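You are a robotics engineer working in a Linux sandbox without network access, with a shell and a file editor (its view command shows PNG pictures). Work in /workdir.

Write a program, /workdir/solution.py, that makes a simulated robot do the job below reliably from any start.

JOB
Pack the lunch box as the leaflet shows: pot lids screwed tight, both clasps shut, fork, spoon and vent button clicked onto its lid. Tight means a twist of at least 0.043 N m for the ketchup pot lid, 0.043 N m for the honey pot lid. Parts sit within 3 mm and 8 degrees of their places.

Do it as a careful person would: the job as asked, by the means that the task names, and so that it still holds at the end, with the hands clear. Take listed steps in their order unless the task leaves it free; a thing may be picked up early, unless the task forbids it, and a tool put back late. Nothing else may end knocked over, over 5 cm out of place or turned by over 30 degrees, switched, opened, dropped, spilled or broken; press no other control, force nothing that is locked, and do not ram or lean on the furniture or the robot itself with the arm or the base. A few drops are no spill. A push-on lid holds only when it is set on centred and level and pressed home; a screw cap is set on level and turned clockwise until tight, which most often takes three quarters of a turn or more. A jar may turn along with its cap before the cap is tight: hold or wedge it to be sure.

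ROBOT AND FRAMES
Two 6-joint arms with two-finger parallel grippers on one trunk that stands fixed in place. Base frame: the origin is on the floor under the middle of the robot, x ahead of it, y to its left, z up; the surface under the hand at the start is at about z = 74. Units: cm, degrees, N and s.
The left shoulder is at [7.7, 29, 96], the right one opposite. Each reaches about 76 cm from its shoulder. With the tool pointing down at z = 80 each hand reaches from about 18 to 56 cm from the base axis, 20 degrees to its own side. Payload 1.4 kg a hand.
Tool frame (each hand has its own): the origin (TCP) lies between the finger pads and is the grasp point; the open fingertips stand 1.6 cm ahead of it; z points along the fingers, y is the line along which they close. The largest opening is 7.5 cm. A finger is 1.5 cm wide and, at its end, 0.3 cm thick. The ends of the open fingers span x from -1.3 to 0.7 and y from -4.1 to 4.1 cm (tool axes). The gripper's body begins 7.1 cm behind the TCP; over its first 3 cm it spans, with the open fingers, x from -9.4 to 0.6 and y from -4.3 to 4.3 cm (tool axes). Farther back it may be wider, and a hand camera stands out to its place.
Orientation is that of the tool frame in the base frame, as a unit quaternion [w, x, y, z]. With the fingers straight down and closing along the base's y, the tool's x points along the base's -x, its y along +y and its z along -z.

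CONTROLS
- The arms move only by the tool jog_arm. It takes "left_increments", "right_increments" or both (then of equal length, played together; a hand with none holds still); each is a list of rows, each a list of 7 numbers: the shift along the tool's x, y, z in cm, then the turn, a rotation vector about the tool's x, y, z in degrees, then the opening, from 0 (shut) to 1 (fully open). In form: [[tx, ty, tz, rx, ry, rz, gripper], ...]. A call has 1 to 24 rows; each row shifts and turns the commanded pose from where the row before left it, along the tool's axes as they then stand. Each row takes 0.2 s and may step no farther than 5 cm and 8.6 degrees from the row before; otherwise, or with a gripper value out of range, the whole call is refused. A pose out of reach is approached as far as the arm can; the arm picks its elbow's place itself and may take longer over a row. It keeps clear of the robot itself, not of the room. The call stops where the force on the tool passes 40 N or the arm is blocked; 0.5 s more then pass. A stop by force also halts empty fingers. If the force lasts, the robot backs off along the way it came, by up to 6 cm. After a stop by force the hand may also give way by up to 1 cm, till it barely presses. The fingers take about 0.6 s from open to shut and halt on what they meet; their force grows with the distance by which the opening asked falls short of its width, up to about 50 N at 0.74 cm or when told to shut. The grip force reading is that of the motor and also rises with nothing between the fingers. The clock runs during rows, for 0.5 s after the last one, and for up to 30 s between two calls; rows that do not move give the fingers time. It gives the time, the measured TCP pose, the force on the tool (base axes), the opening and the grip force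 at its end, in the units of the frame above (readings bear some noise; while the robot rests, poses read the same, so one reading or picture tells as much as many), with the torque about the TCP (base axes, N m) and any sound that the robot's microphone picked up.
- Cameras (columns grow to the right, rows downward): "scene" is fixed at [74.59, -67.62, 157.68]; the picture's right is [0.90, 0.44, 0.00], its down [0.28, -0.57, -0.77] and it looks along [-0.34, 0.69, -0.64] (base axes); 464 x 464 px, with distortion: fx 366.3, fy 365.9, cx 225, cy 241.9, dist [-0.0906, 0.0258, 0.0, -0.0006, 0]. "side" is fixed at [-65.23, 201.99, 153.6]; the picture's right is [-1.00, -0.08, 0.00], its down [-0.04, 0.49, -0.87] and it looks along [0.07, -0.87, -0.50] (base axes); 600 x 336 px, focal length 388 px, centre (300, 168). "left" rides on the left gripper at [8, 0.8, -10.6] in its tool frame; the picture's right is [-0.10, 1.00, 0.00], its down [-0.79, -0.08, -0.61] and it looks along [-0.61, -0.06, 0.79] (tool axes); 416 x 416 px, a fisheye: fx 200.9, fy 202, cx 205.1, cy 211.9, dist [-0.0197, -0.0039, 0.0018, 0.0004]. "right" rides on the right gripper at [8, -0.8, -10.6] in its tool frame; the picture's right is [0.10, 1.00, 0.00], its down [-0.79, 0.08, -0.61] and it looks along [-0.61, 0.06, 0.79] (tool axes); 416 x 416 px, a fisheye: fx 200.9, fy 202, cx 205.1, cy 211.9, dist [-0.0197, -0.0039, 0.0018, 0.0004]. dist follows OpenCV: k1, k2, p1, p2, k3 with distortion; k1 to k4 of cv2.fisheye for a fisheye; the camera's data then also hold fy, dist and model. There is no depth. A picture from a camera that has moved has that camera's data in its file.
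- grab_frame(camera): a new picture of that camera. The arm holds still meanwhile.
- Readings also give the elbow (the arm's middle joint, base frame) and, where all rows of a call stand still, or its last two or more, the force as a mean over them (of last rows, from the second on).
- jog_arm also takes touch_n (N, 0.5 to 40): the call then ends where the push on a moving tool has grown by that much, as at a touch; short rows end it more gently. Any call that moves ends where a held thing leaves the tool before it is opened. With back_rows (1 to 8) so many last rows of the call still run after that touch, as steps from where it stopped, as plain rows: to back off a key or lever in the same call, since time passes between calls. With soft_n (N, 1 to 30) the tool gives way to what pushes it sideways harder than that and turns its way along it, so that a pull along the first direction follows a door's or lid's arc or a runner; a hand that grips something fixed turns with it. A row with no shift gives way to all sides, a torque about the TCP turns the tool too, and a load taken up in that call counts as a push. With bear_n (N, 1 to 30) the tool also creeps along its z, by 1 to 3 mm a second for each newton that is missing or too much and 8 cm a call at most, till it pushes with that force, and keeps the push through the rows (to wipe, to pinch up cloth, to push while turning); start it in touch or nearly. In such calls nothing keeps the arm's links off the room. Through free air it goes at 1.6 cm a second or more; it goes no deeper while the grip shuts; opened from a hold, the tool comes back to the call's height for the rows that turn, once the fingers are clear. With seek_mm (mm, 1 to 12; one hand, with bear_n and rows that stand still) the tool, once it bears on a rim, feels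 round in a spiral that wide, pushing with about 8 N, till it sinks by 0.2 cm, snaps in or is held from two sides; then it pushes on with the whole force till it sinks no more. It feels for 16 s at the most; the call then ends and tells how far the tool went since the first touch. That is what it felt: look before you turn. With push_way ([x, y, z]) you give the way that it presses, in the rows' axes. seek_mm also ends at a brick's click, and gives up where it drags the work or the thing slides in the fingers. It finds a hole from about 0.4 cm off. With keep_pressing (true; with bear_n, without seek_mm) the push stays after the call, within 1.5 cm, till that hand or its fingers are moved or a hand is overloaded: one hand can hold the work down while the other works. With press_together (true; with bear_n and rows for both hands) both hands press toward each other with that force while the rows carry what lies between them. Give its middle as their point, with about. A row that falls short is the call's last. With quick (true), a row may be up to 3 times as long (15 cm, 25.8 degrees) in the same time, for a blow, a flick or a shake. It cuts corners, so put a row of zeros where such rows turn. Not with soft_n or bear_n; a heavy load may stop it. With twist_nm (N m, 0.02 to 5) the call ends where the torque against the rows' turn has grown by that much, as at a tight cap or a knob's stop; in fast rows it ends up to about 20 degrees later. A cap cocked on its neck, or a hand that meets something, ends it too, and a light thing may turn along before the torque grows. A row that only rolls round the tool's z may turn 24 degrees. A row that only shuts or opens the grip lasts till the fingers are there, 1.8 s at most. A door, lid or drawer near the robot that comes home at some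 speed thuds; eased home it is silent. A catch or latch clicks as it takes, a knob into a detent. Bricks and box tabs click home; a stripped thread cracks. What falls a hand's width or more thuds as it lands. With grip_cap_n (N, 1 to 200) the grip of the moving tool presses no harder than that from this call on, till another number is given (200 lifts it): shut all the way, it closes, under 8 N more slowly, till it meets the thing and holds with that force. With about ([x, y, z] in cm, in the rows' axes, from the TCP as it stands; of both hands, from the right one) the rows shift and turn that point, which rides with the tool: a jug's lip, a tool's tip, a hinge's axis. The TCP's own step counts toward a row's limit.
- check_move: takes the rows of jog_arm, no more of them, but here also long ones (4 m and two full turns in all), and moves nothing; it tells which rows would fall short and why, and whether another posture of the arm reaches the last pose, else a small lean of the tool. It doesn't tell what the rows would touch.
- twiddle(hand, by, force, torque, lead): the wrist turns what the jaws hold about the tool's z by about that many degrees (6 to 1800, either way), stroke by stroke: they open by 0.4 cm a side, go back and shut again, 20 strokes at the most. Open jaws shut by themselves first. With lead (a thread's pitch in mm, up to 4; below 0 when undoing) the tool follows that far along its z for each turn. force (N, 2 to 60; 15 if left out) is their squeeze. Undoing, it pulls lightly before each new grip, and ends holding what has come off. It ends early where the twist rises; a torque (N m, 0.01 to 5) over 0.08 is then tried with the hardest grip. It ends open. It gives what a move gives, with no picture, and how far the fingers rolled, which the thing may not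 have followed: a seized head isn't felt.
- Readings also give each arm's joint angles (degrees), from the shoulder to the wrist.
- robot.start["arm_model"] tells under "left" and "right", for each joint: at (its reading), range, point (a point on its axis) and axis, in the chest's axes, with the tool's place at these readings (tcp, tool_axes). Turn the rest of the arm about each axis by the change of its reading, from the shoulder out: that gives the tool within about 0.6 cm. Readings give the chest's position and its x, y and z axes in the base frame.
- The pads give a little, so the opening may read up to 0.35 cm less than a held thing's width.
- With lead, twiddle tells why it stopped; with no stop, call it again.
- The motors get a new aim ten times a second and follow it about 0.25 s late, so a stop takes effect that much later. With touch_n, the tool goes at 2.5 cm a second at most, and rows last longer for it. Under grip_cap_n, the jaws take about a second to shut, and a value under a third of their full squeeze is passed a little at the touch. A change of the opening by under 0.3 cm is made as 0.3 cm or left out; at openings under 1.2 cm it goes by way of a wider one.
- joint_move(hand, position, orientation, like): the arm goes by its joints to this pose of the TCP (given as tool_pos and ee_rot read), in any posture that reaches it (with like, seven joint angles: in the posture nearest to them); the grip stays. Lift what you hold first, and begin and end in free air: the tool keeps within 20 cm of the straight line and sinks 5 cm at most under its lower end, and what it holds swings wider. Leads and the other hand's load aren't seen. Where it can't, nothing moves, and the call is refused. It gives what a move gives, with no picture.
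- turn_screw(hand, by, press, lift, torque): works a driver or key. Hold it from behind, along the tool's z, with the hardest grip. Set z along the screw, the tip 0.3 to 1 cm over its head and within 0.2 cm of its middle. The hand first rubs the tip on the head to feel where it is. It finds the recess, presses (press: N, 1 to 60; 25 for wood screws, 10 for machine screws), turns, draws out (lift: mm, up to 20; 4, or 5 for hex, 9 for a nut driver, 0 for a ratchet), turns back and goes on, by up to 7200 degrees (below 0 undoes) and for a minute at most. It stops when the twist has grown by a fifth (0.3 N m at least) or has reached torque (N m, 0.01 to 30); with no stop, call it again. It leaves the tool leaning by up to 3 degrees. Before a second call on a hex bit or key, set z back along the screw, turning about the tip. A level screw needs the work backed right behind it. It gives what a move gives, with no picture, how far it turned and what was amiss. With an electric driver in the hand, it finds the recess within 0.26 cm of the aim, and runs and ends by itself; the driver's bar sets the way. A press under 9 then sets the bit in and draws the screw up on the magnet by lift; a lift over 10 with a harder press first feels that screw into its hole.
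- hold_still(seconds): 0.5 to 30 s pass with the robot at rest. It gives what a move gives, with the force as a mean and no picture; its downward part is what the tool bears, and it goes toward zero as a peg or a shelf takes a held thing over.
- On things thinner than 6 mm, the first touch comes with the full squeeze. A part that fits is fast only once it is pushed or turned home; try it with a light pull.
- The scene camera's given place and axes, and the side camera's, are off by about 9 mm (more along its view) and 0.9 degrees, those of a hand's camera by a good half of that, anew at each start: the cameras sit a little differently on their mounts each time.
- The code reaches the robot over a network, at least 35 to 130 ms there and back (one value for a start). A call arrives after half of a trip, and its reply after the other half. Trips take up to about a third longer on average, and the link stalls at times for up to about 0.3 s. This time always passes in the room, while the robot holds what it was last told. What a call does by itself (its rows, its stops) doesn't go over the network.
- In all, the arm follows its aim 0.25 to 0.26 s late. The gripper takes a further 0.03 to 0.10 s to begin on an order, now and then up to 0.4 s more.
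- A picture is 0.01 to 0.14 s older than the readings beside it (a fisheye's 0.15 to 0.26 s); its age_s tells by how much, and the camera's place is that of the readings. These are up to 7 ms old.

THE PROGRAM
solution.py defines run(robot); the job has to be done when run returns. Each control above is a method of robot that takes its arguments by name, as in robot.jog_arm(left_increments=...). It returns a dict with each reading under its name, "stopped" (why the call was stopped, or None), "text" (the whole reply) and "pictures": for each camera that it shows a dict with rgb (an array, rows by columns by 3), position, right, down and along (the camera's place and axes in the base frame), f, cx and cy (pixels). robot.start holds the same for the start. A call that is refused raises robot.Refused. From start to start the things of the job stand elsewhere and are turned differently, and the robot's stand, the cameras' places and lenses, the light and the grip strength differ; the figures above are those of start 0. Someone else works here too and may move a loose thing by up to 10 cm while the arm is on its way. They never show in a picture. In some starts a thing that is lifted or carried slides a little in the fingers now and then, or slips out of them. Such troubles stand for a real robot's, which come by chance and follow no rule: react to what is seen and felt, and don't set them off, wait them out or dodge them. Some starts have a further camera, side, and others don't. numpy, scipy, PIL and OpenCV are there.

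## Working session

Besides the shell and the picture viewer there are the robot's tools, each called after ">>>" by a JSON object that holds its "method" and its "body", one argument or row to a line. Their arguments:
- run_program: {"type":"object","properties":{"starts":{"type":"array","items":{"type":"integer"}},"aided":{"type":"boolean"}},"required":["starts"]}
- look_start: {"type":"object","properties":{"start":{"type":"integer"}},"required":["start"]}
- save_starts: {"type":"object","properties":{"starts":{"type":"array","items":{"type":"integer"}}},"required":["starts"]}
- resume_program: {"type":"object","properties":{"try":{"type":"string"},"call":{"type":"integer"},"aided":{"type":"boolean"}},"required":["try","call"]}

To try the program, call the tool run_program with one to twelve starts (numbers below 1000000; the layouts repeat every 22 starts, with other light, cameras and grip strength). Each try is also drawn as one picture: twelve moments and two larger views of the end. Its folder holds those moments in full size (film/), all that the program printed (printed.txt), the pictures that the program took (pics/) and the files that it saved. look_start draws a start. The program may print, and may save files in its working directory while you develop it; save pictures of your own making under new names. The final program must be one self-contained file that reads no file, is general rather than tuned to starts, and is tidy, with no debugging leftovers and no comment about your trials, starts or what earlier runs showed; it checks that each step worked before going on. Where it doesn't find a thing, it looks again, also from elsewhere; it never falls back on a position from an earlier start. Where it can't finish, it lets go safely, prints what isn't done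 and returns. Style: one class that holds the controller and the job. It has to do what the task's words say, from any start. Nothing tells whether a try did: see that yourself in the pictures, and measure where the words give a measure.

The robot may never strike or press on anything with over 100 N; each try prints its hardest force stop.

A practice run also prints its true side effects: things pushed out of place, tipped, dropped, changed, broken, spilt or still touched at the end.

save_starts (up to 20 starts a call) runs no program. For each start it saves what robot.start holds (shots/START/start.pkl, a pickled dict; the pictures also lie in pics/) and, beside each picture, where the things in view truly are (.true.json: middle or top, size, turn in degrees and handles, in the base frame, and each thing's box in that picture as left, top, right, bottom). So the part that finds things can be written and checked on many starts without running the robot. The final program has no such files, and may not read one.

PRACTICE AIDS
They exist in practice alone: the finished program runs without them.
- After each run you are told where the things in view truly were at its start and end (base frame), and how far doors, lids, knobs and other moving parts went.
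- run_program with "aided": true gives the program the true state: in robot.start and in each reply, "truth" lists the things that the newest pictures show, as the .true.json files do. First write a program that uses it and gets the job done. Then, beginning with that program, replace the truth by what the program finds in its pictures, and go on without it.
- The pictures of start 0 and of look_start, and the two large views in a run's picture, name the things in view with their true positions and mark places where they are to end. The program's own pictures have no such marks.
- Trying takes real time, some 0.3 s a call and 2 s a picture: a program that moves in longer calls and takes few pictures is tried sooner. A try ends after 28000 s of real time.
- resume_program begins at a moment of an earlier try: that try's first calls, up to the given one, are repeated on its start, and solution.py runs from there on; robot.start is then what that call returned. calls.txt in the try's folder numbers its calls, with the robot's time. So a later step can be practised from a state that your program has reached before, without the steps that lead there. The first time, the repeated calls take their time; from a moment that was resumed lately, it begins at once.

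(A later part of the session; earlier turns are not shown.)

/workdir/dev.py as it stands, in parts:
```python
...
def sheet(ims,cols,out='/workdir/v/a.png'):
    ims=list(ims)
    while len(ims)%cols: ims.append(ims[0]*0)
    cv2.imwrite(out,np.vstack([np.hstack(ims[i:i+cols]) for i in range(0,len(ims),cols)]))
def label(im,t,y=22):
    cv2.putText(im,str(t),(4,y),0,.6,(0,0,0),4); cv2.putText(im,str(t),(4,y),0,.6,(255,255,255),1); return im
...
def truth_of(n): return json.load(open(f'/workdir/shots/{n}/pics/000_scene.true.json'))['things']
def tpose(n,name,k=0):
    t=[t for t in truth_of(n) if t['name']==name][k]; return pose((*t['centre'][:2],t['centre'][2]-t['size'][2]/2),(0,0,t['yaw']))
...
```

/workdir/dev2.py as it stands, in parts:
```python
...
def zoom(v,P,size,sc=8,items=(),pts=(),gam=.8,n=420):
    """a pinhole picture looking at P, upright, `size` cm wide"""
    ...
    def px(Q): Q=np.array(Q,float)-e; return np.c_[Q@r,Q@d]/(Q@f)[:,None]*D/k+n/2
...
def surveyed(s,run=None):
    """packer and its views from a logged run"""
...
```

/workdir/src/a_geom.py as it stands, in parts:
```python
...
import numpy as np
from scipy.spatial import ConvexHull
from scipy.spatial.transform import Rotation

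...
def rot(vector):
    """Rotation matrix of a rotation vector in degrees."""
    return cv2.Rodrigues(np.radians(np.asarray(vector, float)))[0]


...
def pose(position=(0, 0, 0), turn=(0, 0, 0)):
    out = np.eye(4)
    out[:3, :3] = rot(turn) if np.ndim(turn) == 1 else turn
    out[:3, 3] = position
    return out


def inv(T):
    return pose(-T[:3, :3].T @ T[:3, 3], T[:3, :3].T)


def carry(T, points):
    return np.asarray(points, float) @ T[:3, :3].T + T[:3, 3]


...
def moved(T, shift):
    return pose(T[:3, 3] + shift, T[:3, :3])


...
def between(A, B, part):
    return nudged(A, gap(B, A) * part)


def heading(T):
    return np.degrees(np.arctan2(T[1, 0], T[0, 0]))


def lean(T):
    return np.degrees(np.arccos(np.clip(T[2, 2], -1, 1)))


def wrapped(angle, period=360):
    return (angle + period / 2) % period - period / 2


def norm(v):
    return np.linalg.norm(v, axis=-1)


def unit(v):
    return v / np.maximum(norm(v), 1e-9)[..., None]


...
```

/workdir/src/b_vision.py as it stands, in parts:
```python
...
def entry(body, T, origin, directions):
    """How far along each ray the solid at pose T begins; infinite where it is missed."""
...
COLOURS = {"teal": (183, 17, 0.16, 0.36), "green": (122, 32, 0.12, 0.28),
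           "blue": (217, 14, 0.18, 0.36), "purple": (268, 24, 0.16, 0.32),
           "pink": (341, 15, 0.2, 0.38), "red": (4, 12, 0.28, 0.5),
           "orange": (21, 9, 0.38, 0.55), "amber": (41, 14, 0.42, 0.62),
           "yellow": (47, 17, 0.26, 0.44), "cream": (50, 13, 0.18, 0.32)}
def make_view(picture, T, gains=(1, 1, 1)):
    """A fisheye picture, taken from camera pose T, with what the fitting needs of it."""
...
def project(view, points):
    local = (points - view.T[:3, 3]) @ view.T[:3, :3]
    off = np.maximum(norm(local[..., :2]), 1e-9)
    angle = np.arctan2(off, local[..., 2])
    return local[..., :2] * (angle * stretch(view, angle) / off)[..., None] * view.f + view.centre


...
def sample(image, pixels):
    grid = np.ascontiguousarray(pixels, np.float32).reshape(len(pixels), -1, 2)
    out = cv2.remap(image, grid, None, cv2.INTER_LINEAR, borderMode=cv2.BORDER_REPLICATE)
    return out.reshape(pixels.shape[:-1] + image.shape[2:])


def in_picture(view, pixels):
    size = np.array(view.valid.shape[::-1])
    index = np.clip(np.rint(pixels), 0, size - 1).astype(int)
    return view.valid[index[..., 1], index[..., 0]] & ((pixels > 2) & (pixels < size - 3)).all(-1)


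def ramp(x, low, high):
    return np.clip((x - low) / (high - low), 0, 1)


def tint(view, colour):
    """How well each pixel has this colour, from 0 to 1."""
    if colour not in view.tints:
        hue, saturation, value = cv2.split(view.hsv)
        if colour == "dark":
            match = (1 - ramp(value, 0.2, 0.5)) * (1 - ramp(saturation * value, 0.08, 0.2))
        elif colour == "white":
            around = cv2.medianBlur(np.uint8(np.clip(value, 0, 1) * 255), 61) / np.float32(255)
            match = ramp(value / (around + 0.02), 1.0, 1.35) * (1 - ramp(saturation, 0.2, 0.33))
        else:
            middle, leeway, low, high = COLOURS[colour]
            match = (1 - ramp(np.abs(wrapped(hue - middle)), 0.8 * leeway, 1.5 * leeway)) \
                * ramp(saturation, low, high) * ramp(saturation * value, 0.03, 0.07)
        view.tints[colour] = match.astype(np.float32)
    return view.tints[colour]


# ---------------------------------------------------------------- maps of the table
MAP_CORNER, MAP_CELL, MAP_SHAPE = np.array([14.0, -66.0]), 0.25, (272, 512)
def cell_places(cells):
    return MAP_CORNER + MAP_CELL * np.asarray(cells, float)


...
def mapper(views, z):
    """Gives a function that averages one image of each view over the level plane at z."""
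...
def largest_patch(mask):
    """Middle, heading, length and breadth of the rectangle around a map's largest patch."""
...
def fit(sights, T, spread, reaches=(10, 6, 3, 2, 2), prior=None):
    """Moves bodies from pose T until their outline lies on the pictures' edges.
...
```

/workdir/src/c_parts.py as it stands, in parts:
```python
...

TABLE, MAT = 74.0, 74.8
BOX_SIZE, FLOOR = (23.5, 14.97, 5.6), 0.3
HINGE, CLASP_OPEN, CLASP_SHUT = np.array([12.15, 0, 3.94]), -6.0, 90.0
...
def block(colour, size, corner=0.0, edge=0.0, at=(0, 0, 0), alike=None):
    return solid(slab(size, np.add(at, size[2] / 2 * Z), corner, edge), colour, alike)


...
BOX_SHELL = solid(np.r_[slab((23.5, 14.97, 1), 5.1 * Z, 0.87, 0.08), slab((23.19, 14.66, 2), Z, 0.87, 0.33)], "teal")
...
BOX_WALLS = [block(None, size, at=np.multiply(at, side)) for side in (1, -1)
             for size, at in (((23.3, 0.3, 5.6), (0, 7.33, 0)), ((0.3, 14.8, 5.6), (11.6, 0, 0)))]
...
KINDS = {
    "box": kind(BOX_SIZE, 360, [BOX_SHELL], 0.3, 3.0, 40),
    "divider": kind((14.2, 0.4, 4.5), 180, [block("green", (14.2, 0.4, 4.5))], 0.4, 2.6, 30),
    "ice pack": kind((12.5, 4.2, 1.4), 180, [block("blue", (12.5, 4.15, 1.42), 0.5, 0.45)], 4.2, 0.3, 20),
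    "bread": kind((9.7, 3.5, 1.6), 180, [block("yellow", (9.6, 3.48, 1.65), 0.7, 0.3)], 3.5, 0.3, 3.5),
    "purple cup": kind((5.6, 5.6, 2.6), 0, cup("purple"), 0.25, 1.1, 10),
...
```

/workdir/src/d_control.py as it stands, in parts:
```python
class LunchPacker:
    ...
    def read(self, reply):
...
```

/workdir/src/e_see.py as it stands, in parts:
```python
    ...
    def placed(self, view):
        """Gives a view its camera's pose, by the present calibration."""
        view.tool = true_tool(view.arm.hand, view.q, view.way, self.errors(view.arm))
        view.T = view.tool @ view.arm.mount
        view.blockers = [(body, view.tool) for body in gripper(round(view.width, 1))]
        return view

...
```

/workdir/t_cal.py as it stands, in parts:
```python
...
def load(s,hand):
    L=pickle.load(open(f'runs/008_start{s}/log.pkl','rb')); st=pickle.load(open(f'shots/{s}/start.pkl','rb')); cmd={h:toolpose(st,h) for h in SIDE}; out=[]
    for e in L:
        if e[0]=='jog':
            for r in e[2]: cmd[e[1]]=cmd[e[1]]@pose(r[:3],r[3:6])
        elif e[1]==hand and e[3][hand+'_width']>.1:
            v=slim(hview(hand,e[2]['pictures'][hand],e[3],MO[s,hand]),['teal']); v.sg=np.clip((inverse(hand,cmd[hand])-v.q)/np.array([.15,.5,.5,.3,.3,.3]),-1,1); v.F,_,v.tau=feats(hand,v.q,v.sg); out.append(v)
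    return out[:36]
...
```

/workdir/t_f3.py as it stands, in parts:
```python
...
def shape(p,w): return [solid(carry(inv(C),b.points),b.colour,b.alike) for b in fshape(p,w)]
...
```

View /workdir/v/a.png

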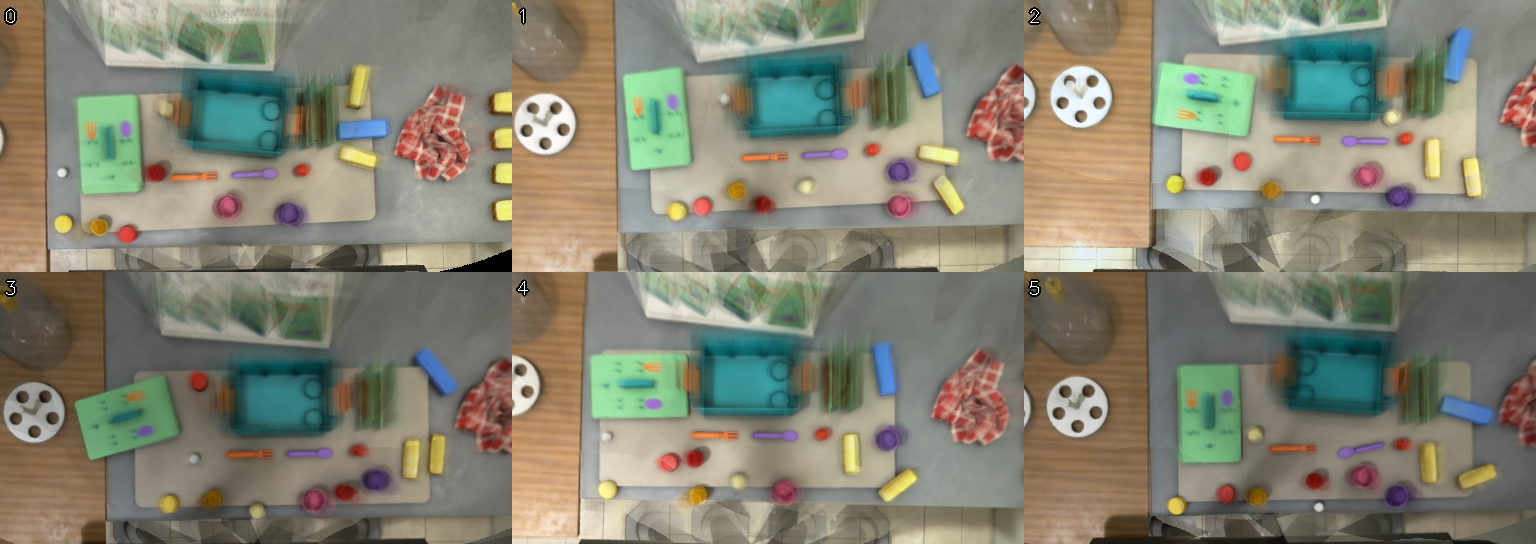

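```bash
cd /workdir && cat >> src/c_parts.py <<'EOF'
NEEDED = [name for name in KINDS if name != "box"] + ["divider", "bread"]


@lru_cache(maxsize=None)
def stencil(name, angle):
    """A filter for maps that is highest where they show this kind's footprint and nothing around it."""
    half = int(KINDS[name].size[0] / 2 / MAP_CELL * 1.2) + 8
    inside = np.zeros((2 * half + 1,) * 2, np.uint8)
    for body in KINDS[name].bodies:
        cells = np.rint((body.points @ rot(angle * Z).T)[:, 1::-1] / MAP_CELL * 0.9 + half)
        cv2.fillConvexPoly(inside, cv2.convexHull(np.int32(cells)), 1)
    away = cv2.distanceTransform(1 - inside, cv2.DIST_L2, 3) * MAP_CELL
    band = (away > 0.5) & (away < 1.5)
    return np.float32(inside / inside.sum() - band / band.sum())


def candidates(name, votes, count):
    """The likeliest places and headings of a kind on a map of its colour."""
    angles = range(0, KINDS[name].period or 1, 10)
    scores = np.array([cv2.filter2D(votes, -1, stencil(name, angle), borderType=cv2.BORDER_CONSTANT) for angle in angles])
    best, out = scores.max(0), []
    while len(out) < count and best.max() > 0.12:
        cell = np.unravel_index(np.argmax(best), MAP_SHAPE)
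        out.append((cell_places(cell), angles[np.argmax(scores[:, cell[0], cell[1]])]))
        cv2.circle(best, tuple(map(int, cell[::-1])), int(max(KINDS[name].size[1] * 0.7, 1.5) / MAP_CELL), 0, -1)
    return out
EOF
cat > src/h_find.py <<'EOF'
    # ------------------------------------------------------------ finding the parts

    def find_mat(self, views):
        def beige(view):
            red, green, blue = cv2.split(view.soft + 1)
            return np.float32((np.abs((red - blue) / green - 0.24) < 0.14) & (np.abs(red / green - 1.08) < 0.08))
        patch = largest_patch(cv2.morphologyEx(np.uint8(mapper(views, MAT)(beige) > 0.5), cv2.MORPH_OPEN, np.ones((3, 3))))
        if patch is None or patch[2] < 40:
            raise RuntimeError("the mat is not to be seen")
        self.mat = Record(T=pose((*patch[0], MAT), patch[1] * Z), half=np.array(patch[2:]) / 2)

    def off_mat(self, points):
        """How far points lie outside the mat's outline; below zero inside it."""
        return (np.abs(carry(inv(self.mat.T), points)[..., :2]) - self.mat.half).max(-1)

    def ring_end(self, views):
        """Above zero if the rings lie toward the box's x, below zero if they lie the other way."""
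        angles = np.radians(np.arange(0, 360, 10))
        circle = np.c_[np.cos(angles), np.sin(angles), 0 * angles]
        total = 0.0
        for view in views:
            eye = view.T[:3, 3]
            walls = [(body, self.box.T) for body in BOX_WALLS] + view.blockers
            for end in (1, -1):
                rings = carry(self.box.T, [np.concatenate([circle * radius + (7.8 * end, side, 0.6) for side in (3.6, -3.6)])
                                           for radius in np.arange(1.7, 2.9, 0.1)])
                pixels = project(view, rings)
                free = np.min([entry(body, T, eye, unit(rings[6] - eye)) for body, T in walls], 0) > norm(rings[6] - eye)
                shade = np.log(sample(view.soft, pixels)[..., 1] + 5)
                ridge = np.minimum(np.abs(np.diff(shade, 2, 0)).sum(0), 0.6)[free & in_picture(view, pixels[6])]
                total += end * ridge.mean() if len(ridge) > 20 else 0
        return total

    def resting(self, name, T):
        """A part's likely pose where it lies at T, and how unsure that is."""
        size = KINDS[name].size
        corners = carry(T, [(i * size[0] / 2, j * size[1] / 2, 0) for i in (-1, 1) for j in (-1, 1)])
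        middle, nearest = self.off_mat(T[:3, 3]), self.off_mat(corners).min()
        if name == "divider":
            return pose((*T[:2, 3], MAT + 0.5), heading(T) * Z), np.array([1, 1, 0.3, 3, 1, 8])
        if middle < -1.0 or nearest > 1.0:
            return pose((*T[:2, 3], MAT if middle < 0 else TABLE), heading(T) * Z), np.array([1, 1, 0.2, 0.5, 0.5, 8])
        tilt = min(np.degrees(1.0 / size[1]), 12)
        return pose((*T[:2, 3], MAT - 0.3), heading(T) * Z), np.array([1, 1, 0.4, tilt, tilt, 8])

    def showing(self, views, point, count):
        """The nearest views in which nothing known hides the point."""
        def shows(view):
            way = point - view.T[:3, 3]
            return in_picture(view, project(view, point[None]))[0] and all(
                entry(body, T, view.T[:3, 3], unit(way)[None])[0] > norm(way) for body, T in view.blockers)
        return sorted(filter(shows, views), key=lambda view: norm(point - view.T[:3, 3]))[:count]

    def examine(self, name, T, views):
        """Fits a kind near T in several views, and rates how much it looks the part."""
        bodies = KINDS[name].bodies
        views = self.showing(views, carry(T, KINDS[name].size[2] * 0.7 * Z), 6)
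        if len(views) < 2:
            return Record(name=name, T=T, rating=0.0)
        for reaches in ((8, 5, 3), (3, 2, 2)):
            prior, spread = self.resting(name, T)
            T = fit([(view, bodies) for view in views], T, spread, reaches, prior).T
        ratings = [fit([(view, bodies)], T, (0.12, 0.12, 0.05, 0.5, 0.5, 0.5), (3, 2)) for view in views]
        ratings = sorted(found.support * (1.2 - 0.6 * min(found.miss, 1)) for found in ratings)
        return Record(name=name, T=T, rating=np.mean(ratings[len(ratings) // 3:]))

    def search(self, names, views, taken=()):
        """Finds one part for each name, apart from the places that are taken; the missing are left out."""
        maps, found = {}, []
        for name in set(names):
            part = KINDS[name]
            z = MAT + round(0.7 * part.size[2])
            if z not in maps:
                maps[z] = mapper(views, z)
            votes = maps[z](lambda view: tint(view, part.colour))
            for place, angle in candidates(name, votes, 3 + 2 * names.count(name)):
                T = pose((*place, MAT), angle * Z)
                if self.off_mat(T[:3, 3]) < 16 and not any(overlaps(other, name, T) for other in taken):
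                    found += [self.examine(name, self.resting(name, T)[0] @ pose(turn=turn * Z), views)
                              for turn in ((0, 180) if part.period == 360 else (0,))]
        names, chosen = list(names), []
        self.found = found
        for part in sorted(found, key=lambda part: -part.rating):
            if part.name in names and part.rating > 0.25 and not any(overlaps(other, part.name, part.T) for other in chosen):
                names.remove(part.name)
                chosen.append(part)
        return chosen
EOF
cat >> src/c_parts.py <<'EOF'


def distance_to(name, T, points):
    """How far points lie beside a part's footprint; below zero over it."""
    size, local = KINDS[name].size, carry(inv(T), points)[..., :2]
    corner = size[0] / 2 if KINDS[name].period == 0 else min(size[1] / 2, 0.5)
    beyond = np.abs(local) - size[:2] / 2 + corner
    return norm(np.maximum(beyond, 0)) + np.minimum(beyond.max(-1), 0) - corner


def overlaps(part, name, T):
    """Whether a thing of this kind at T would lie where the part does."""
    return min(distance_to(part.name, part.T, T[:3, 3]), distance_to(name, T, part.T[:3, 3])) < 0.5
EOF
cat >> dev2.py <<'EOF'
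TN={'lunch box':'box','egg bread finger':'bread','pink snack cup':'pink cup','purple snack cup':'purple cup','cherry tomato':'tomato','round cheese':'cheese','lunch box lid':'box lid','lunch fork':'fork','lunch spoon':'spoon'}
def ready(s):
    p,V=surveyed(s); p.state,p.doubt,A,T=pickle.load(open(f'v/cal{s}.pkl','rb')); p.box=Record(name='box',T=T)
    for a,(m,g) in zip(p.arms,A): a.mount,a.gains=m,g
    for v in V: vars(v).update(vars(make_view(v.picture,v.T,v.arm.gains))); p.placed(v)
    return p,V
EOF
cat > t_s3.py <<'EOF'
from dev2 import *
for s in map(int,sys.argv[1:]):
    p,V=ready(s); t=time.time(); p.find_mat(V); T0=tpose(s,'lunch box'); r=p.ring_end(V)
    if r<0: p.box.T=p.box.T@pose(turn=180*Z)
    G=T0@inv(p.box.T)
    print('==',s,'mat',p.mat.T[:2,3],round(heading(p.mat.T)),p.mat.half*2,'ring %.2f yaw err %.0f'%(r,wrapped(heading(p.box.T)-heading(T0))))
    for v in V: v.blockers+=[(BOX_SHELL,p.box.T)]
    C=p.search(NEEDED,V,[p.box]); o=[]
    tr=[(TN.get(t['name'],t['name']),t) for t in truth_of(s)]
    for c in C:
        T=G@c.T; m=carry(T,KINDS[c.name].size[2]/2*Z); ts=[t for n,t in tr if n==c.name]
        rival=max([f.rating for f in p.found if not any(f is k for k in C) and (overlaps(c,f.name,f.T) or (f.name==c.name and not any(overlaps(k,f.name,f.T) for k in C)))]+[0])
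        e=''
        if ts:
            t_=min(ts,key=lambda t:norm(m-t['centre'])); d=m-t_['centre']; per=KINDS[c.name].period
            dy=wrapped(heading(T)-t_['yaw']-90*(c.name in('ice pack','bread','divider')),per) if per else 0
            if norm(d[:2])>.5 or abs(d[2])>.3 or abs(dy)>3 or abs(lean(T)-t_['tilt'])>5: e=' ERR%s y%.0f t%.0f/%d'%(d.round(1),dy,lean(T),t_['tilt'])
        if e or c.rating<.6 or c.rating-rival<.15: o.append('%s %.2f/%.2f%s'%(c.name,c.rating,rival,e))
    miss=list(NEEDED); [miss.remove(c.name) for c in C]
    print('  ','; '.join(o),'MISSING',miss,'t %.1f'%(time.time()-t))
EOF
python3 t_s3.py 0 1 2 3 4 5
```

```text
== 0 mat [42.05  5.13] 92 [73.8  34.09] ring -4.77 yaw err 1
   spoon 0.97/0.97; bread 0.95/0.94; fork 0.95/0.94; honey pot 0.85/0.78; divider 0.82/0.81; divider 0.75/0.75; bread 0.74/0.68; vent button 0.65/0.50; box lid 0.40/0.47 ERR[ 4.   4.5 -0. ] y90 t0/0 MISSING [] t 13.1
== 1 mat [47.16 -9.73] 92 [73.72 34.28] ring -3.28 yaw err 1
   spoon 1.06/1.06; ice pack 1.05/1.05 ERR[ 0.7 -0.2 -0.4] y0 t0/0; bread 1.00/0.67 ERR[ 0.4 -0.4 -0.1] y0 t9/9; fork 0.97/0.97; bread 0.90/0.38 ERR[ 0.5 -0.3 -0.1] y1 t0/0; honey pot 0.90/0.76; divider 0.86/0.86; divider 0.81/0.80; vent button 0.58/0.55; cheese 0.39/0.45 ERR[20.6 41.4 -0.8] y0 t0/0 MISSING ['box lid'] t 13.1
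== 2 mat [ 50.75 -15.09] 89 [73.6  34.15] ring -3.42 yaw err -1
   spoon 1.05/1.04; fork 0.95/0.95; bread 0.91/0.65 ERR[ 0.3 -0.4 -0.1] y0 t0/0; ketchup pot 0.90/0.79; ice pack 0.89/0.88; divider 0.84/0.84; divider 0.81/0.81; box lid 0.81/0.68 MISSING [] t 13.3
== 3 mat [40.68 -8.75] 91 [73.73 34.3 ] ring -3.86 yaw err 1
   spoon 1.02/1.01; fork 0.90/0.85; ice pack 0.79/0.61 ERR[-2.1 -1.9  0. ] y-0 t16/15; divider 0.71/0.70; bread 0.67/0.68; divider 0.66/0.66 MISSING [] t 11.0
== 4 mat [37.88 -2.12] 90 [127.75  47.75] ring -2.89 yaw err -1
   spoon 1.04/1.04; ice pack 1.00/0.98; fork 0.92/0.92; ketchup pot 0.89/0.91; divider 0.85/0.85; divider 0.82/0.80; bread 0.80/0.79 ERR[ 0.1 -0.4 -0.2] y1 t0/20; honey pot lid 0.80/0.69 ERR[-0.1  0.1  0.1] y0 t0/15; honey pot 0.72/0.63 ERR[-0.1 -0.2  0.1] y0 t0/13; pink cup 0.68/0.00 ERR[-0.1 -0.1 -0.1] y0 t0/21 MISSING [] t 12.4
== 5 mat [ 41.5  -13.88] 90 [73.25 33.5 ] ring 2.60 yaw err 1
   bread 1.05/1.04; spoon 1.00/1.00; bread 0.92/0.91; ketchup pot 0.89/0.75; ice pack 0.88/0.87; fork 0.85/0.85 ERR[0.1 0.1 0.4] y-0 t1/0; honey pot lid 0.77/0.48 ERR[0.1 0.2 0.1] y0 t5/12; divider 0.73/0.73; divider 0.71/0.71 MISSING ['box lid'] t 11.9
```

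```bash
cd /workdir && cat > t_s4.py <<'EOF'
from dev2 import *
ims=[]
for s in range(12):
    p,V=ready(s); m=mapper(V,MAT)
    def warm(v):
        r,g,b=cv2.split(v.soft+1); return (r-b)/g
    w=m(warm); ims.append(label(np.ascontiguousarray(cv2.applyColorMap(np.uint8(np.clip((w+.2)/.6,0,1)*255),cv2.COLORMAP_JET)[::-1,::-1]),s))
    ims[-1]=cv2.resize(ims[-1],None,fx=.66,fy=.66,interpolation=cv2.INTER_AREA)
sheet(ims,4)
EOF
python3 t_s4.py
```

```text
(no output)
```

View /workdir/v/a.png

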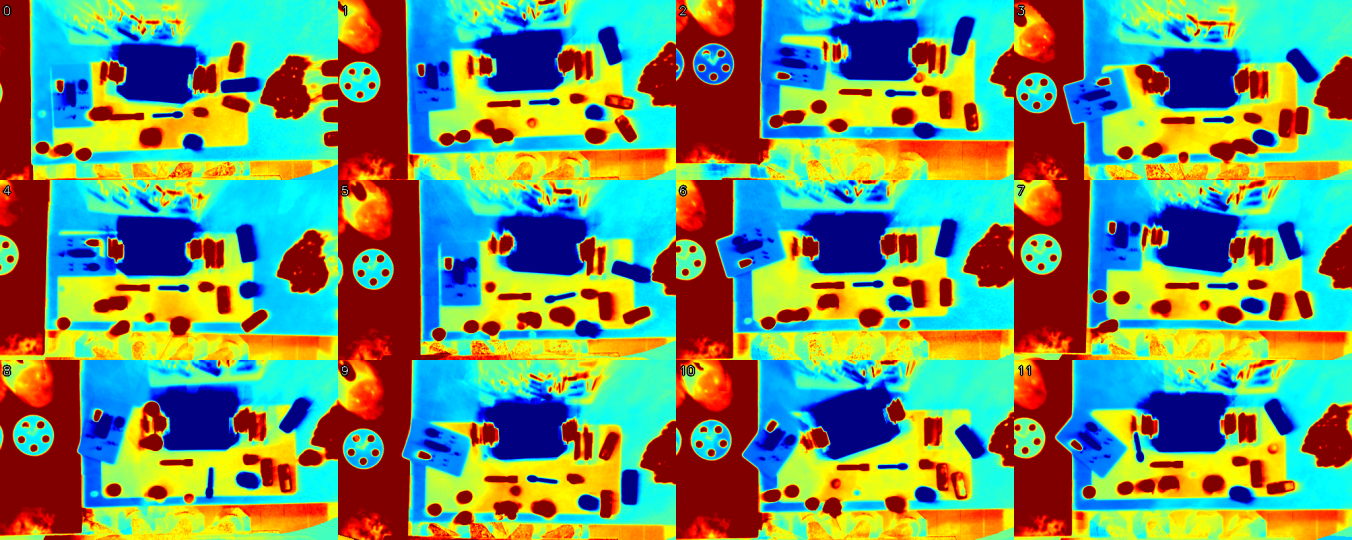

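```bash
cd /workdir && python3 - <<'EOF'
s=open('src/c_parts.py').read()
a=s.index('@lru_cache(maxsize=None)\ndef stencil'); b=s.index('def distance_to')
s=s[:a]+'''def rounded_distance(points, size, corner):
    """How far points lie outside a rounded rectangle about the origin; below zero inside it."""
    beyond = np.abs(points[..., :2]) - np.asarray(size)[:2] / 2 + corner
    return norm(np.maximum(beyond, 0)) + np.minimum(beyond.max(-1), 0) - corner


def beside(name, points):
    """How far points in a part's own frame lie beside its footprint."""
    if name == "mat":
        return rounded_distance(points, MAT_SIZE, 1.0)
    part = KINDS[name]
    return rounded_distance(points, part.size, part.size[0] / 2 if part.period == 0 else min(part.size[1] / 2, 0.6))


def candidates(name, votes, angles, count):
    """The places and headings at which a map best shows a footprint with nothing around it."""
    half = int(norm((MAT_SIZE if name == "mat" else KINDS[name].size)[:2]) / 2 / MAP_CELL) + 7
    grid = (np.indices((2 * half + 1,) * 2).transpose(1, 2, 0) - half) * MAP_CELL
    best, turned, out = np.zeros(MAP_SHAPE, np.float32), np.zeros(MAP_SHAPE), []
    for angle in angles:
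        away = beside(name, grid @ rot(angle * Z)[:2, :2])
        inside, band = (away < 0) & (away > -2), (away > 0.2) & (away < 1.4)
        score = cv2.filter2D(votes, -1, np.float32(inside / inside.sum() - band / band.sum()))
        turned[score > best], best = angle, np.maximum(best, score)
    while len(out) < count and best.max() > 0.12:
        cell = np.unravel_index(np.argmax(best), MAP_SHAPE)
        out.append(pose((*cell_places(cell), MAT), turned[cell] * Z))
        cv2.circle(best, tuple(map(int, cell[::-1])), 10, 0, -1)
    return out


def overlaps(part, name, T):
    """Whether a thing of this kind at T would lie where the part does."""
    return min(beside(part.name, (inv(part.T) @ T)[:3, 3]), beside(name, (inv(T) @ part.T)[:3, 3])) < 0.5
'''
s=s.replace("TABLE, MAT = 74.0, 74.8\n","TABLE, MAT, MAT_SIZE = 74.0, 74.8, np.array([73.6, 34.1])\n")
open('src/c_parts.py','w').write(s)
s=open('src/h_find.py').read()
a=s.index('    def find_mat'); b=s.index('    def ring_end')
s=s[:a]+'''    def find_mat(self, views):
        def beige(view):
            red, green, blue = cv2.split(view.soft + 1)
            warmth = (red - blue) / green
            return np.where((np.abs(warmth - 0.08) < 0.24) & (red > 0.85 * green), ramp(warmth, 0.0, 0.15), 0.5)
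        found = candidates("mat", mapper(views, MAT)(beige), np.arange(78, 102, 0.5), 1)
        if not found:
            raise RuntimeError("the mat is not to be seen")
        self.mat = found[0]

    def off_mat(self, points):
        return beside("mat", carry(inv(self.mat), points))

'''+s[b:]
s=s.replace('''            for place, angle in candidates(name, votes, 3 + 2 * names.count(name)):
                T = pose((*place, MAT), angle * Z)
''','''            angles = range(0, 180 if part.period else 1, 5)
            for T in candidates(name, votes, angles, 1 + 3 * names.count(name)):
''').replace("((8, 5, 3), (3, 2, 2))","((10, 7, 5, 3), (3, 2, 2))")
open('src/h_find.py','w').write(s)
s=open('t_s3.py').read()
s=s.replace("p.mat.T[:2,3],round(heading(p.mat.T)),p.mat.half*2","p.mat[:2,3],round(heading(p.mat),1)")
s=s.replace("rival=max([f.rating for f in p.found if not any(f is k for k in C) and (","rival,rn=max([(f.rating,f.name) for f in p.found if not any(f.name==k.name and norm(f.T[:2,3]-k.T[:2,3])<1 and abs(wrapped(heading(f.T)-heading(k.T),KINDS[f.name].period or 1))<10 for k in C) and (").replace("]+[0])","]+[(0,'')])")
s=s.replace("'%s %.2f/%.2f%s'%(c.name,c.rating,rival,e)","'%s %.2f/%s %.2f%s'%(c.name,c.rating,rn,rival,e)").replace("norm(d[:2])>.5 or abs(d[2])>.3","norm(d[:2])>.8 or abs(d[2])>.4")
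open('t_s3.py','w').write(s)
EOF
(python3 t_s3.py 0 1 2 3 4 5 > v/o1.txt &  python3 t_s3.py 6 7 8 9 10 11 > v/o2.txt; wait); cat v/o1.txt v/o2.txt
```

```text
== 0 mat [42.25  5.25] 92.5 ring -4.77 yaw err 1
   honey pot 0.86/honey pot lid 0.76 MISSING [] t 13.6
== 1 mat [47.   -9.25] 92.5 ring -3.28 yaw err 1
   honey pot 0.90/honey pot lid 0.76; vent button 0.58/vent button 0.55 MISSING ['cheese'] t 12.5
== 2 mat [ 51.  -14.5] 89.0 ring -3.42 yaw err -1
   ketchup pot 0.90/ketchup pot lid 0.79 MISSING [] t 13.3
== 3 mat [40.5  -8.75] 91.0 ring -3.86 yaw err 1
   divider 0.70/divider 0.66; divider 0.69/divider 0.66 ERR[-2.5 -0.3  0.2] y0 t7/0; bread 0.66/cheese 0.68; ice pack 0.57/ice pack 0.34 ERR[ 0.6 -0.7 -0.8] y1 t0/15 MISSING [] t 13.2
== 4 mat [45.25  2.75] 89.5 ring -2.89 yaw err -1
   ketchup pot 0.89/ketchup pot lid 0.90 MISSING [] t 13.0
== 5 mat [ 42.  -13.5] 91.0 ring 2.60 yaw err 1
   ketchup pot 0.88/ketchup pot lid 0.74; honey pot lid 0.82/cheese 0.49 ERR[0.1 0.2 0. ] y0 t6/12; divider 0.73/divider 0.58; divider 0.71/divider 0.57 MISSING [] t 13.1
== 6 mat [46.25 -4.  ] 92.0 ring -3.67 yaw err 1
   ice pack 1.06/ice pack 0.65 ERR[-0. -0.  0.] y-0 t5/0; ketchup pot 0.90/ketchup pot lid 0.77; cheese 0.90/ 0.00 ERR[-0.1  0.1  0. ] y0 t6/0; honey pot 0.88/honey pot lid 0.73; honey pot lid 0.84/cheese 0.64 ERR[-0.1  0.2  0.1] y0 t24/18 MISSING [] t 13.8
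== 7 mat [ 46.  -10.5] 89.5 ring 2.71 yaw err -1
   ketchup pot lid 0.96/ketchup pot 0.65 ERR[-0.1  0.   0.1] y0 t7/0; divider 0.79/divider 0.36 ERR[ 0.2 -0.3  0. ] y1 t7/0 MISSING [] t 12.9
== 8 mat [ 47.25 -13.5 ] 91.0 ring -4.47 yaw err 1
   divider 0.76/divider 0.56 ERR[ 0.3 -0.3 -0.4] y-0 t3/0 MISSING ['bread'] t 12.5
== 9 mat [40.75 -8.5 ] 89.0 ring 3.33 yaw err -1
   honey pot lid 0.91/cheese 0.63 ERR[0.1 0.1 0. ] y0 t7/0; divider 0.76/divider 0.68 MISSING [] t 13.3
== 10 mat [ 45.5  -13.25] 91.0 ring -4.23 yaw err 1
   divider 0.67/divider 0.52 ERR[-0.4  0.1  0.1] y-1 t7/0 MISSING ['bread'] t 12.9
== 11 mat [46.5 -4.5] 91.0 ring -3.75 yaw err 0
   honey pot 0.89/honey pot lid 0.84; ketchup pot 0.89/ketchup pot lid 0.76 MISSING ['cheese'] t 13.1
```

```bash
cd /workdir && cat > t_s5.py <<'EOF'
from dev2 import *
ims=[]
for s,name,k in eval(sys.argv[1]):
    p,V=ready(s); T0=tpose(s,'lunch box')
    if abs(wrapped(heading(p.box.T)-heading(T0)))>90: p.box.T=p.box.T@pose(turn=180*Z)
    for v in V: v.blockers+=[(BOX_SHELL,p.box.T)]
    T=p.box.T@inv(T0)@tpose(s,name,k); n=TN.get(name,name); c=KINDS[n].colour
    vs=p.showing(V,T[:3,3]+Z,4)
    for v in vs:
        a=zoom(v,T[:3,3]+Z,max(KINDS[n].size[0]*1.3,7),gam=1,n=160); px=project(v,(T[:3,3]+Z*KINDS[n].size[2])[None]); h=sample(v.hsv,px[None])[0,0]
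        ims.append(label(a,'%d %.2f %.2f'%tuple(h),14))
        w=Record(**{**vars(v),'rgb':np.dstack([tint(v,c)*255]*3)}); ims.append(zoom(w,T[:3,3]+Z,max(KINDS[n].size[0]*1.3,7),gam=1,n=160))
    ims+=[ims[0]*0]*(-len(ims)%8)
sheet(ims,8)
EOF
python3 t_s5.py "[(1,'round cheese',0),(11,'round cheese',0),(8,'egg bread finger',1),(10,'egg bread finger',1),(3,'ice pack',0),(3,'divider',0)]"
```

```text
(no output)
```

View /workdir/v/a.png

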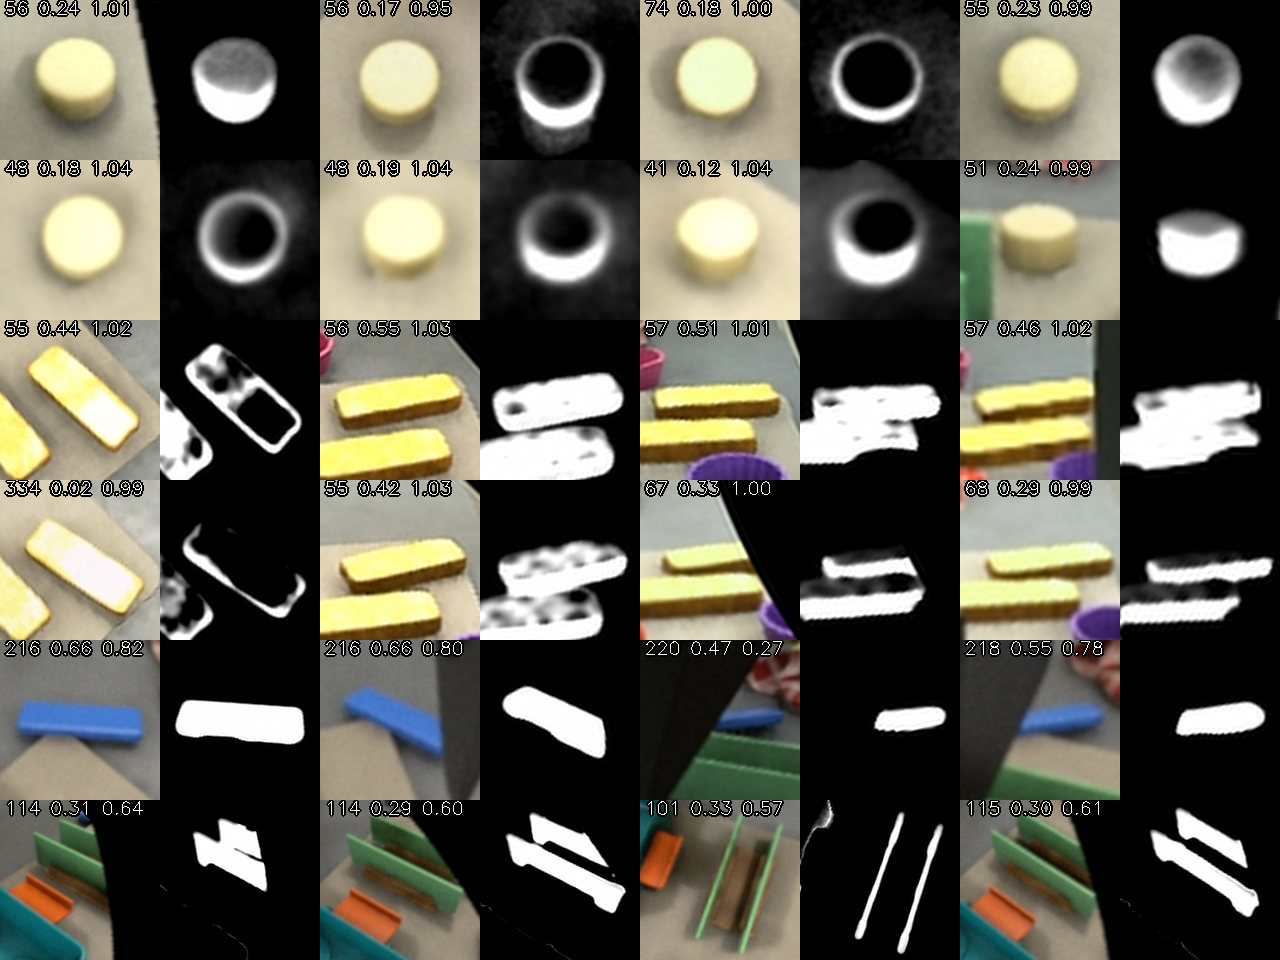

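```bash
cd /workdir && python3 - <<'EOF'
s=open('src/b_vision.py').read()
a=s.index('        elif colour == "white":'); b=s.index('        view.tints[colour] =')
s=s[:a]+'''        elif colour == "white":
            around = cv2.medianBlur(np.uint8(np.clip(value[::4, ::4], 0, 1) * 255), 25) / np.float32(255)
            around = cv2.resize(around, value.shape[::-1])
            match = ramp(value / (around + 0.02), 1.0, 1.3) * (1 - ramp(saturation, 0.22, 0.36))
        else:
            middle, leeway, low, high = COLOURS[colour]
            match = (1 - ramp(np.abs(wrapped(hue - middle)), 0.8 * leeway, 1.5 * leeway)) \\
                * ramp(saturation, low, high) * ramp(saturation * value, 0.03, 0.07)
            if colour in ("yellow", "cream"):  # pale tops burn out
                match = np.minimum(match + ramp(value, 0.88, 0.96) * ramp(tint(view, "white"), 0.15, 0.5), 1)
'''+s[b:]
open('src/b_vision.py','w').write(s)
s=open('src/h_find.py').read()
s=s.replace("np.array([1, 1, 0.3, 3, 1, 8])","np.array([1, 1, 0.2, 0.5, 0.5, 8])")
s=s.replace('''        return Record(name=name, T=T, rating=np.mean(ratings[len(ratings) // 3:]))''',
'''        afloat = max(abs(T[2, 3] - prior[2, 3]) - spread[2], 0)
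        return Record(name=name, T=T, rating=np.mean(ratings[len(ratings) // 3:]) / (1 + (afloat / 0.7) ** 2))''')
open('src/h_find.py','w').write(s)
EOF
(python3 t_s3.py 0 1 2 3 4 5 > v/o1.txt &  python3 t_s3.py 6 7 8 9 10 11 > v/o2.txt; wait); cat v/o1.txt v/o2.txt | grep -v ==
```

```text
   honey pot 0.86/honey pot lid 0.76 MISSING [] t 13.3
   vent button 0.62/vent button 0.53 MISSING [] t 11.4
   ketchup pot 0.90/ketchup pot lid 0.78 MISSING [] t 12.1
   divider 0.72/divider 0.57; bread 0.66/cheese 0.68; divider 0.65/divider 0.52; ice pack 0.57/ice pack 0.33 ERR[ 0.6 -0.7 -0.8] y1 t0/15 MISSING [] t 11.4
   honey pot lid 0.90/cheese 0.78 ERR[-0.1  0.1  0.1] y0 t8/15; ketchup pot 0.89/ketchup pot lid 0.88 MISSING [] t 11.7
   honey pot lid 0.79/cheese 0.60 ERR[0.1 0.2 0. ] y0 t4/12; divider 0.72/divider 0.58 MISSING [] t 12.3
   ice pack 1.06/ice pack 0.65 ERR[-0. -0.  0.] y-0 t5/0; cheese 0.88/ 0.00 ERR[-0.1  0.1  0.1] y0 t8/0; honey pot lid 0.84/cheese 0.64 ERR[-0.1  0.2  0.1] y0 t24/18 MISSING [] t 13.5
   ketchup pot lid 0.96/tomato 0.42 ERR[-0.1  0.   0.1] y0 t7/0 MISSING [] t 11.5
   bread 0.85/honey pot lid 0.70; divider 0.62/divider 0.46 ERR[ 0.2 -0.2 -0.4] y0 t0/0 MISSING [] t 10.7
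   honey pot lid 0.94/cheese 0.62 ERR[ 0.1  0.1 -0. ] y0 t6/0 MISSING [] t 11.3
   bread 0.84/honey pot lid 0.64 ERR[-0.4  0.3  0. ] y-4 t0/0 MISSING [] t 11.7
    MISSING [] t 13.0
```

```bash
cd /workdir && cat > t_s6.py <<'EOF'
from dev2 import *
p,V=ready(4); p.find_mat(V)
for v in V: v.blockers+=[(BOX_SHELL,p.box.T)]
C=p.search(['ketchup pot','ketchup pot lid','tomato'],V,[p.box]); ims=[]
for f in p.found: print(f.name,f.T[:3,3],round(lean(f.T)),round(f.rating,2))
c=[k for k in C if k.name=='ketchup pot'][0]; f=[f for f in p.found if f.name=='ketchup pot lid' and overlaps(c,f.name,f.T)][0]
for k in (c,f):
    for v in p.showing(V,k.T[:3,3]+Z,6): ims.append(zoom(v,c.T[:3,3]+1.5*Z,8,items=[(KINDS[k.name].bodies,k.T)],n=200))
sheet(ims,6)
EOF
python3 t_s6.py
```

```text
ketchup pot [35.18 15.88 74.76] 0 0.89
ketchup pot [34.15 22.37 73.49] 0 0.16
ketchup pot [ 40.5  -14.93  74.21] 0 0.22
ketchup pot lid [35.08 15.98 75.09] 0 0.88
ketchup pot lid [34.14 22.4  74.82] 0 0.92
ketchup pot lid [ 40.54 -16.12  74.71] 0 0.23
ketchup pot lid [ 46.6  -45.76  74.27] 0 0.52
tomato [ 41.11 -15.49  74.73] 0 1.03
tomato [34.43 15.97 75.09] 0 0.34
tomato [33.45 22.16 74.63] 0 0.42
```

View /workdir/v/a.png

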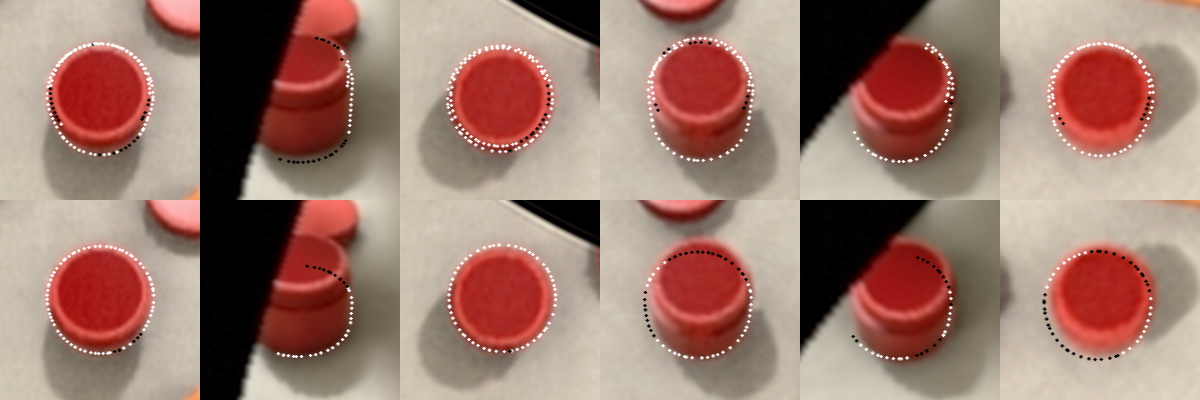

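```bash
cd /workdir
python3 - <<'EOF'
s=open('src/a_geom.py').read()
s=s.replace("from scipy.spatial import ConvexHull\n","from scipy.optimize import linear_sum_assignment\nfrom scipy.spatial import ConvexHull\n")
open('src/a_geom.py','w').write(s)
s=open('src/h_find.py').read()
a=s.index("        ratings = sorted(found"); b=s.index("    def search")
s=s[:a]+'''        rating = np.mean([found.support * (1.2 - 0.6 * min(found.miss, 1)) for found in ratings])
        afloat = max(abs(T[2, 3] - prior[2, 3]) - spread[2], 0)
        return Record(name=name, T=T, rating=rating / (1 + (afloat / 0.7) ** 2), local=None)

'''+s[b:]
a=s.index("        names, chosen = list(names)")
s=s[:a]+'''        self.found = found
        spots = []
        for part in sorted(found, key=lambda part: -part.rating):
            spot = next((spot for spot in spots if overlaps(next(iter(spot.values())), part.name, part.T)), None)
            if spot is None:
                spots.append({part.name: part})
            else:
                spot.setdefault(part.name, part)
        ratings = np.array([[spot[name].rating if name in spot else 0 for spot in spots] for name in names])
        return [spots[k][names[i]] for i, k in zip(*linear_sum_assignment(-ratings)) if ratings[i, k] > 0.25]
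'''
s=s.replace("* 0.7 * Z), 6)","* 0.7 * Z), 7)").replace("return Record(name=name, T=T, rating=0.0)","return Record(name=name, T=T, rating=0.0, local=None)")
open('src/h_find.py','w').write(s)
EOF
(python3 t_s3.py 0 1 2 3 4 5 > v/o1.txt &  python3 t_s3.py 6 7 8 9 10 11 > v/o2.txt; wait); cat v/o1.txt v/o2.txt | grep -v == | sed 's/ERR\[[^]]*\]/E/g'
cat > t_s7.py <<'EOF'
from dev2 import *
p,V=ready(0); p.find_mat(V); ims=[]
C=p.search(['divider','divider'],V,[p.box]); T=between(C[0].T,C[1].T,.5) if abs(wrapped(heading(C[0].T)-heading(C[1].T)))<90 else moved(C[0].T,(C[1].T[:3,3]-C[0].T[:3,3])/2); T[2,3]=MAT
B=[block('dark',(11,6.6,1.3))]
for v in p.showing(V,T[:3,3]+Z,12)[:8]: ims.append(zoom(v,T[:3,3]+1.5*Z,20,pts=[carry(T,B[0].points)],n=300))
sheet(ims,4)
EOF
python3 t_s7.py
```

```text
   honey pot 0.81/honey pot lid 0.70; vent button 0.57/vent button 0.19 MISSING [] t 15.0
   box lid 0.77/box lid 0.62; vent button 0.50/vent button 0.45 MISSING [] t 14.9
   box lid 0.78/box lid 0.64 MISSING [] t 14.9
   divider 0.59/divider 0.43; ice pack 0.52/ice pack 0.30 E y1 t0/15; bread 0.59/cheese 0.62 MISSING [] t 14.2
   ketchup pot 0.84/ketchup pot lid 0.75; honey pot lid 0.73/cheese 0.64 E y0 t9/15 MISSING [] t 14.7
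   ice pack 0.73/ice pack 0.62; honey pot lid 0.65/cheese 0.51 E y0 t4/12; divider 0.61/divider 0.47 MISSING [] t 14.7
   ice pack 0.92/ice pack 0.55 E y-0 t6/0; vent button 0.55/vent button 0.44 MISSING [] t 15.4
   ketchup pot lid 0.89/tomato 0.38 E y0 t7/0 MISSING [] t 14.7
   vent button 0.54/bread 0.35; divider 0.57/divider 0.37 MISSING [] t 13.8
   bread 0.59/ 0.00 MISSING [] t 13.8
   divider 0.55/divider 0.37 MISSING [] t 14.0
   vent button 0.66/vent button 0.52 MISSING [] t 14.7
```

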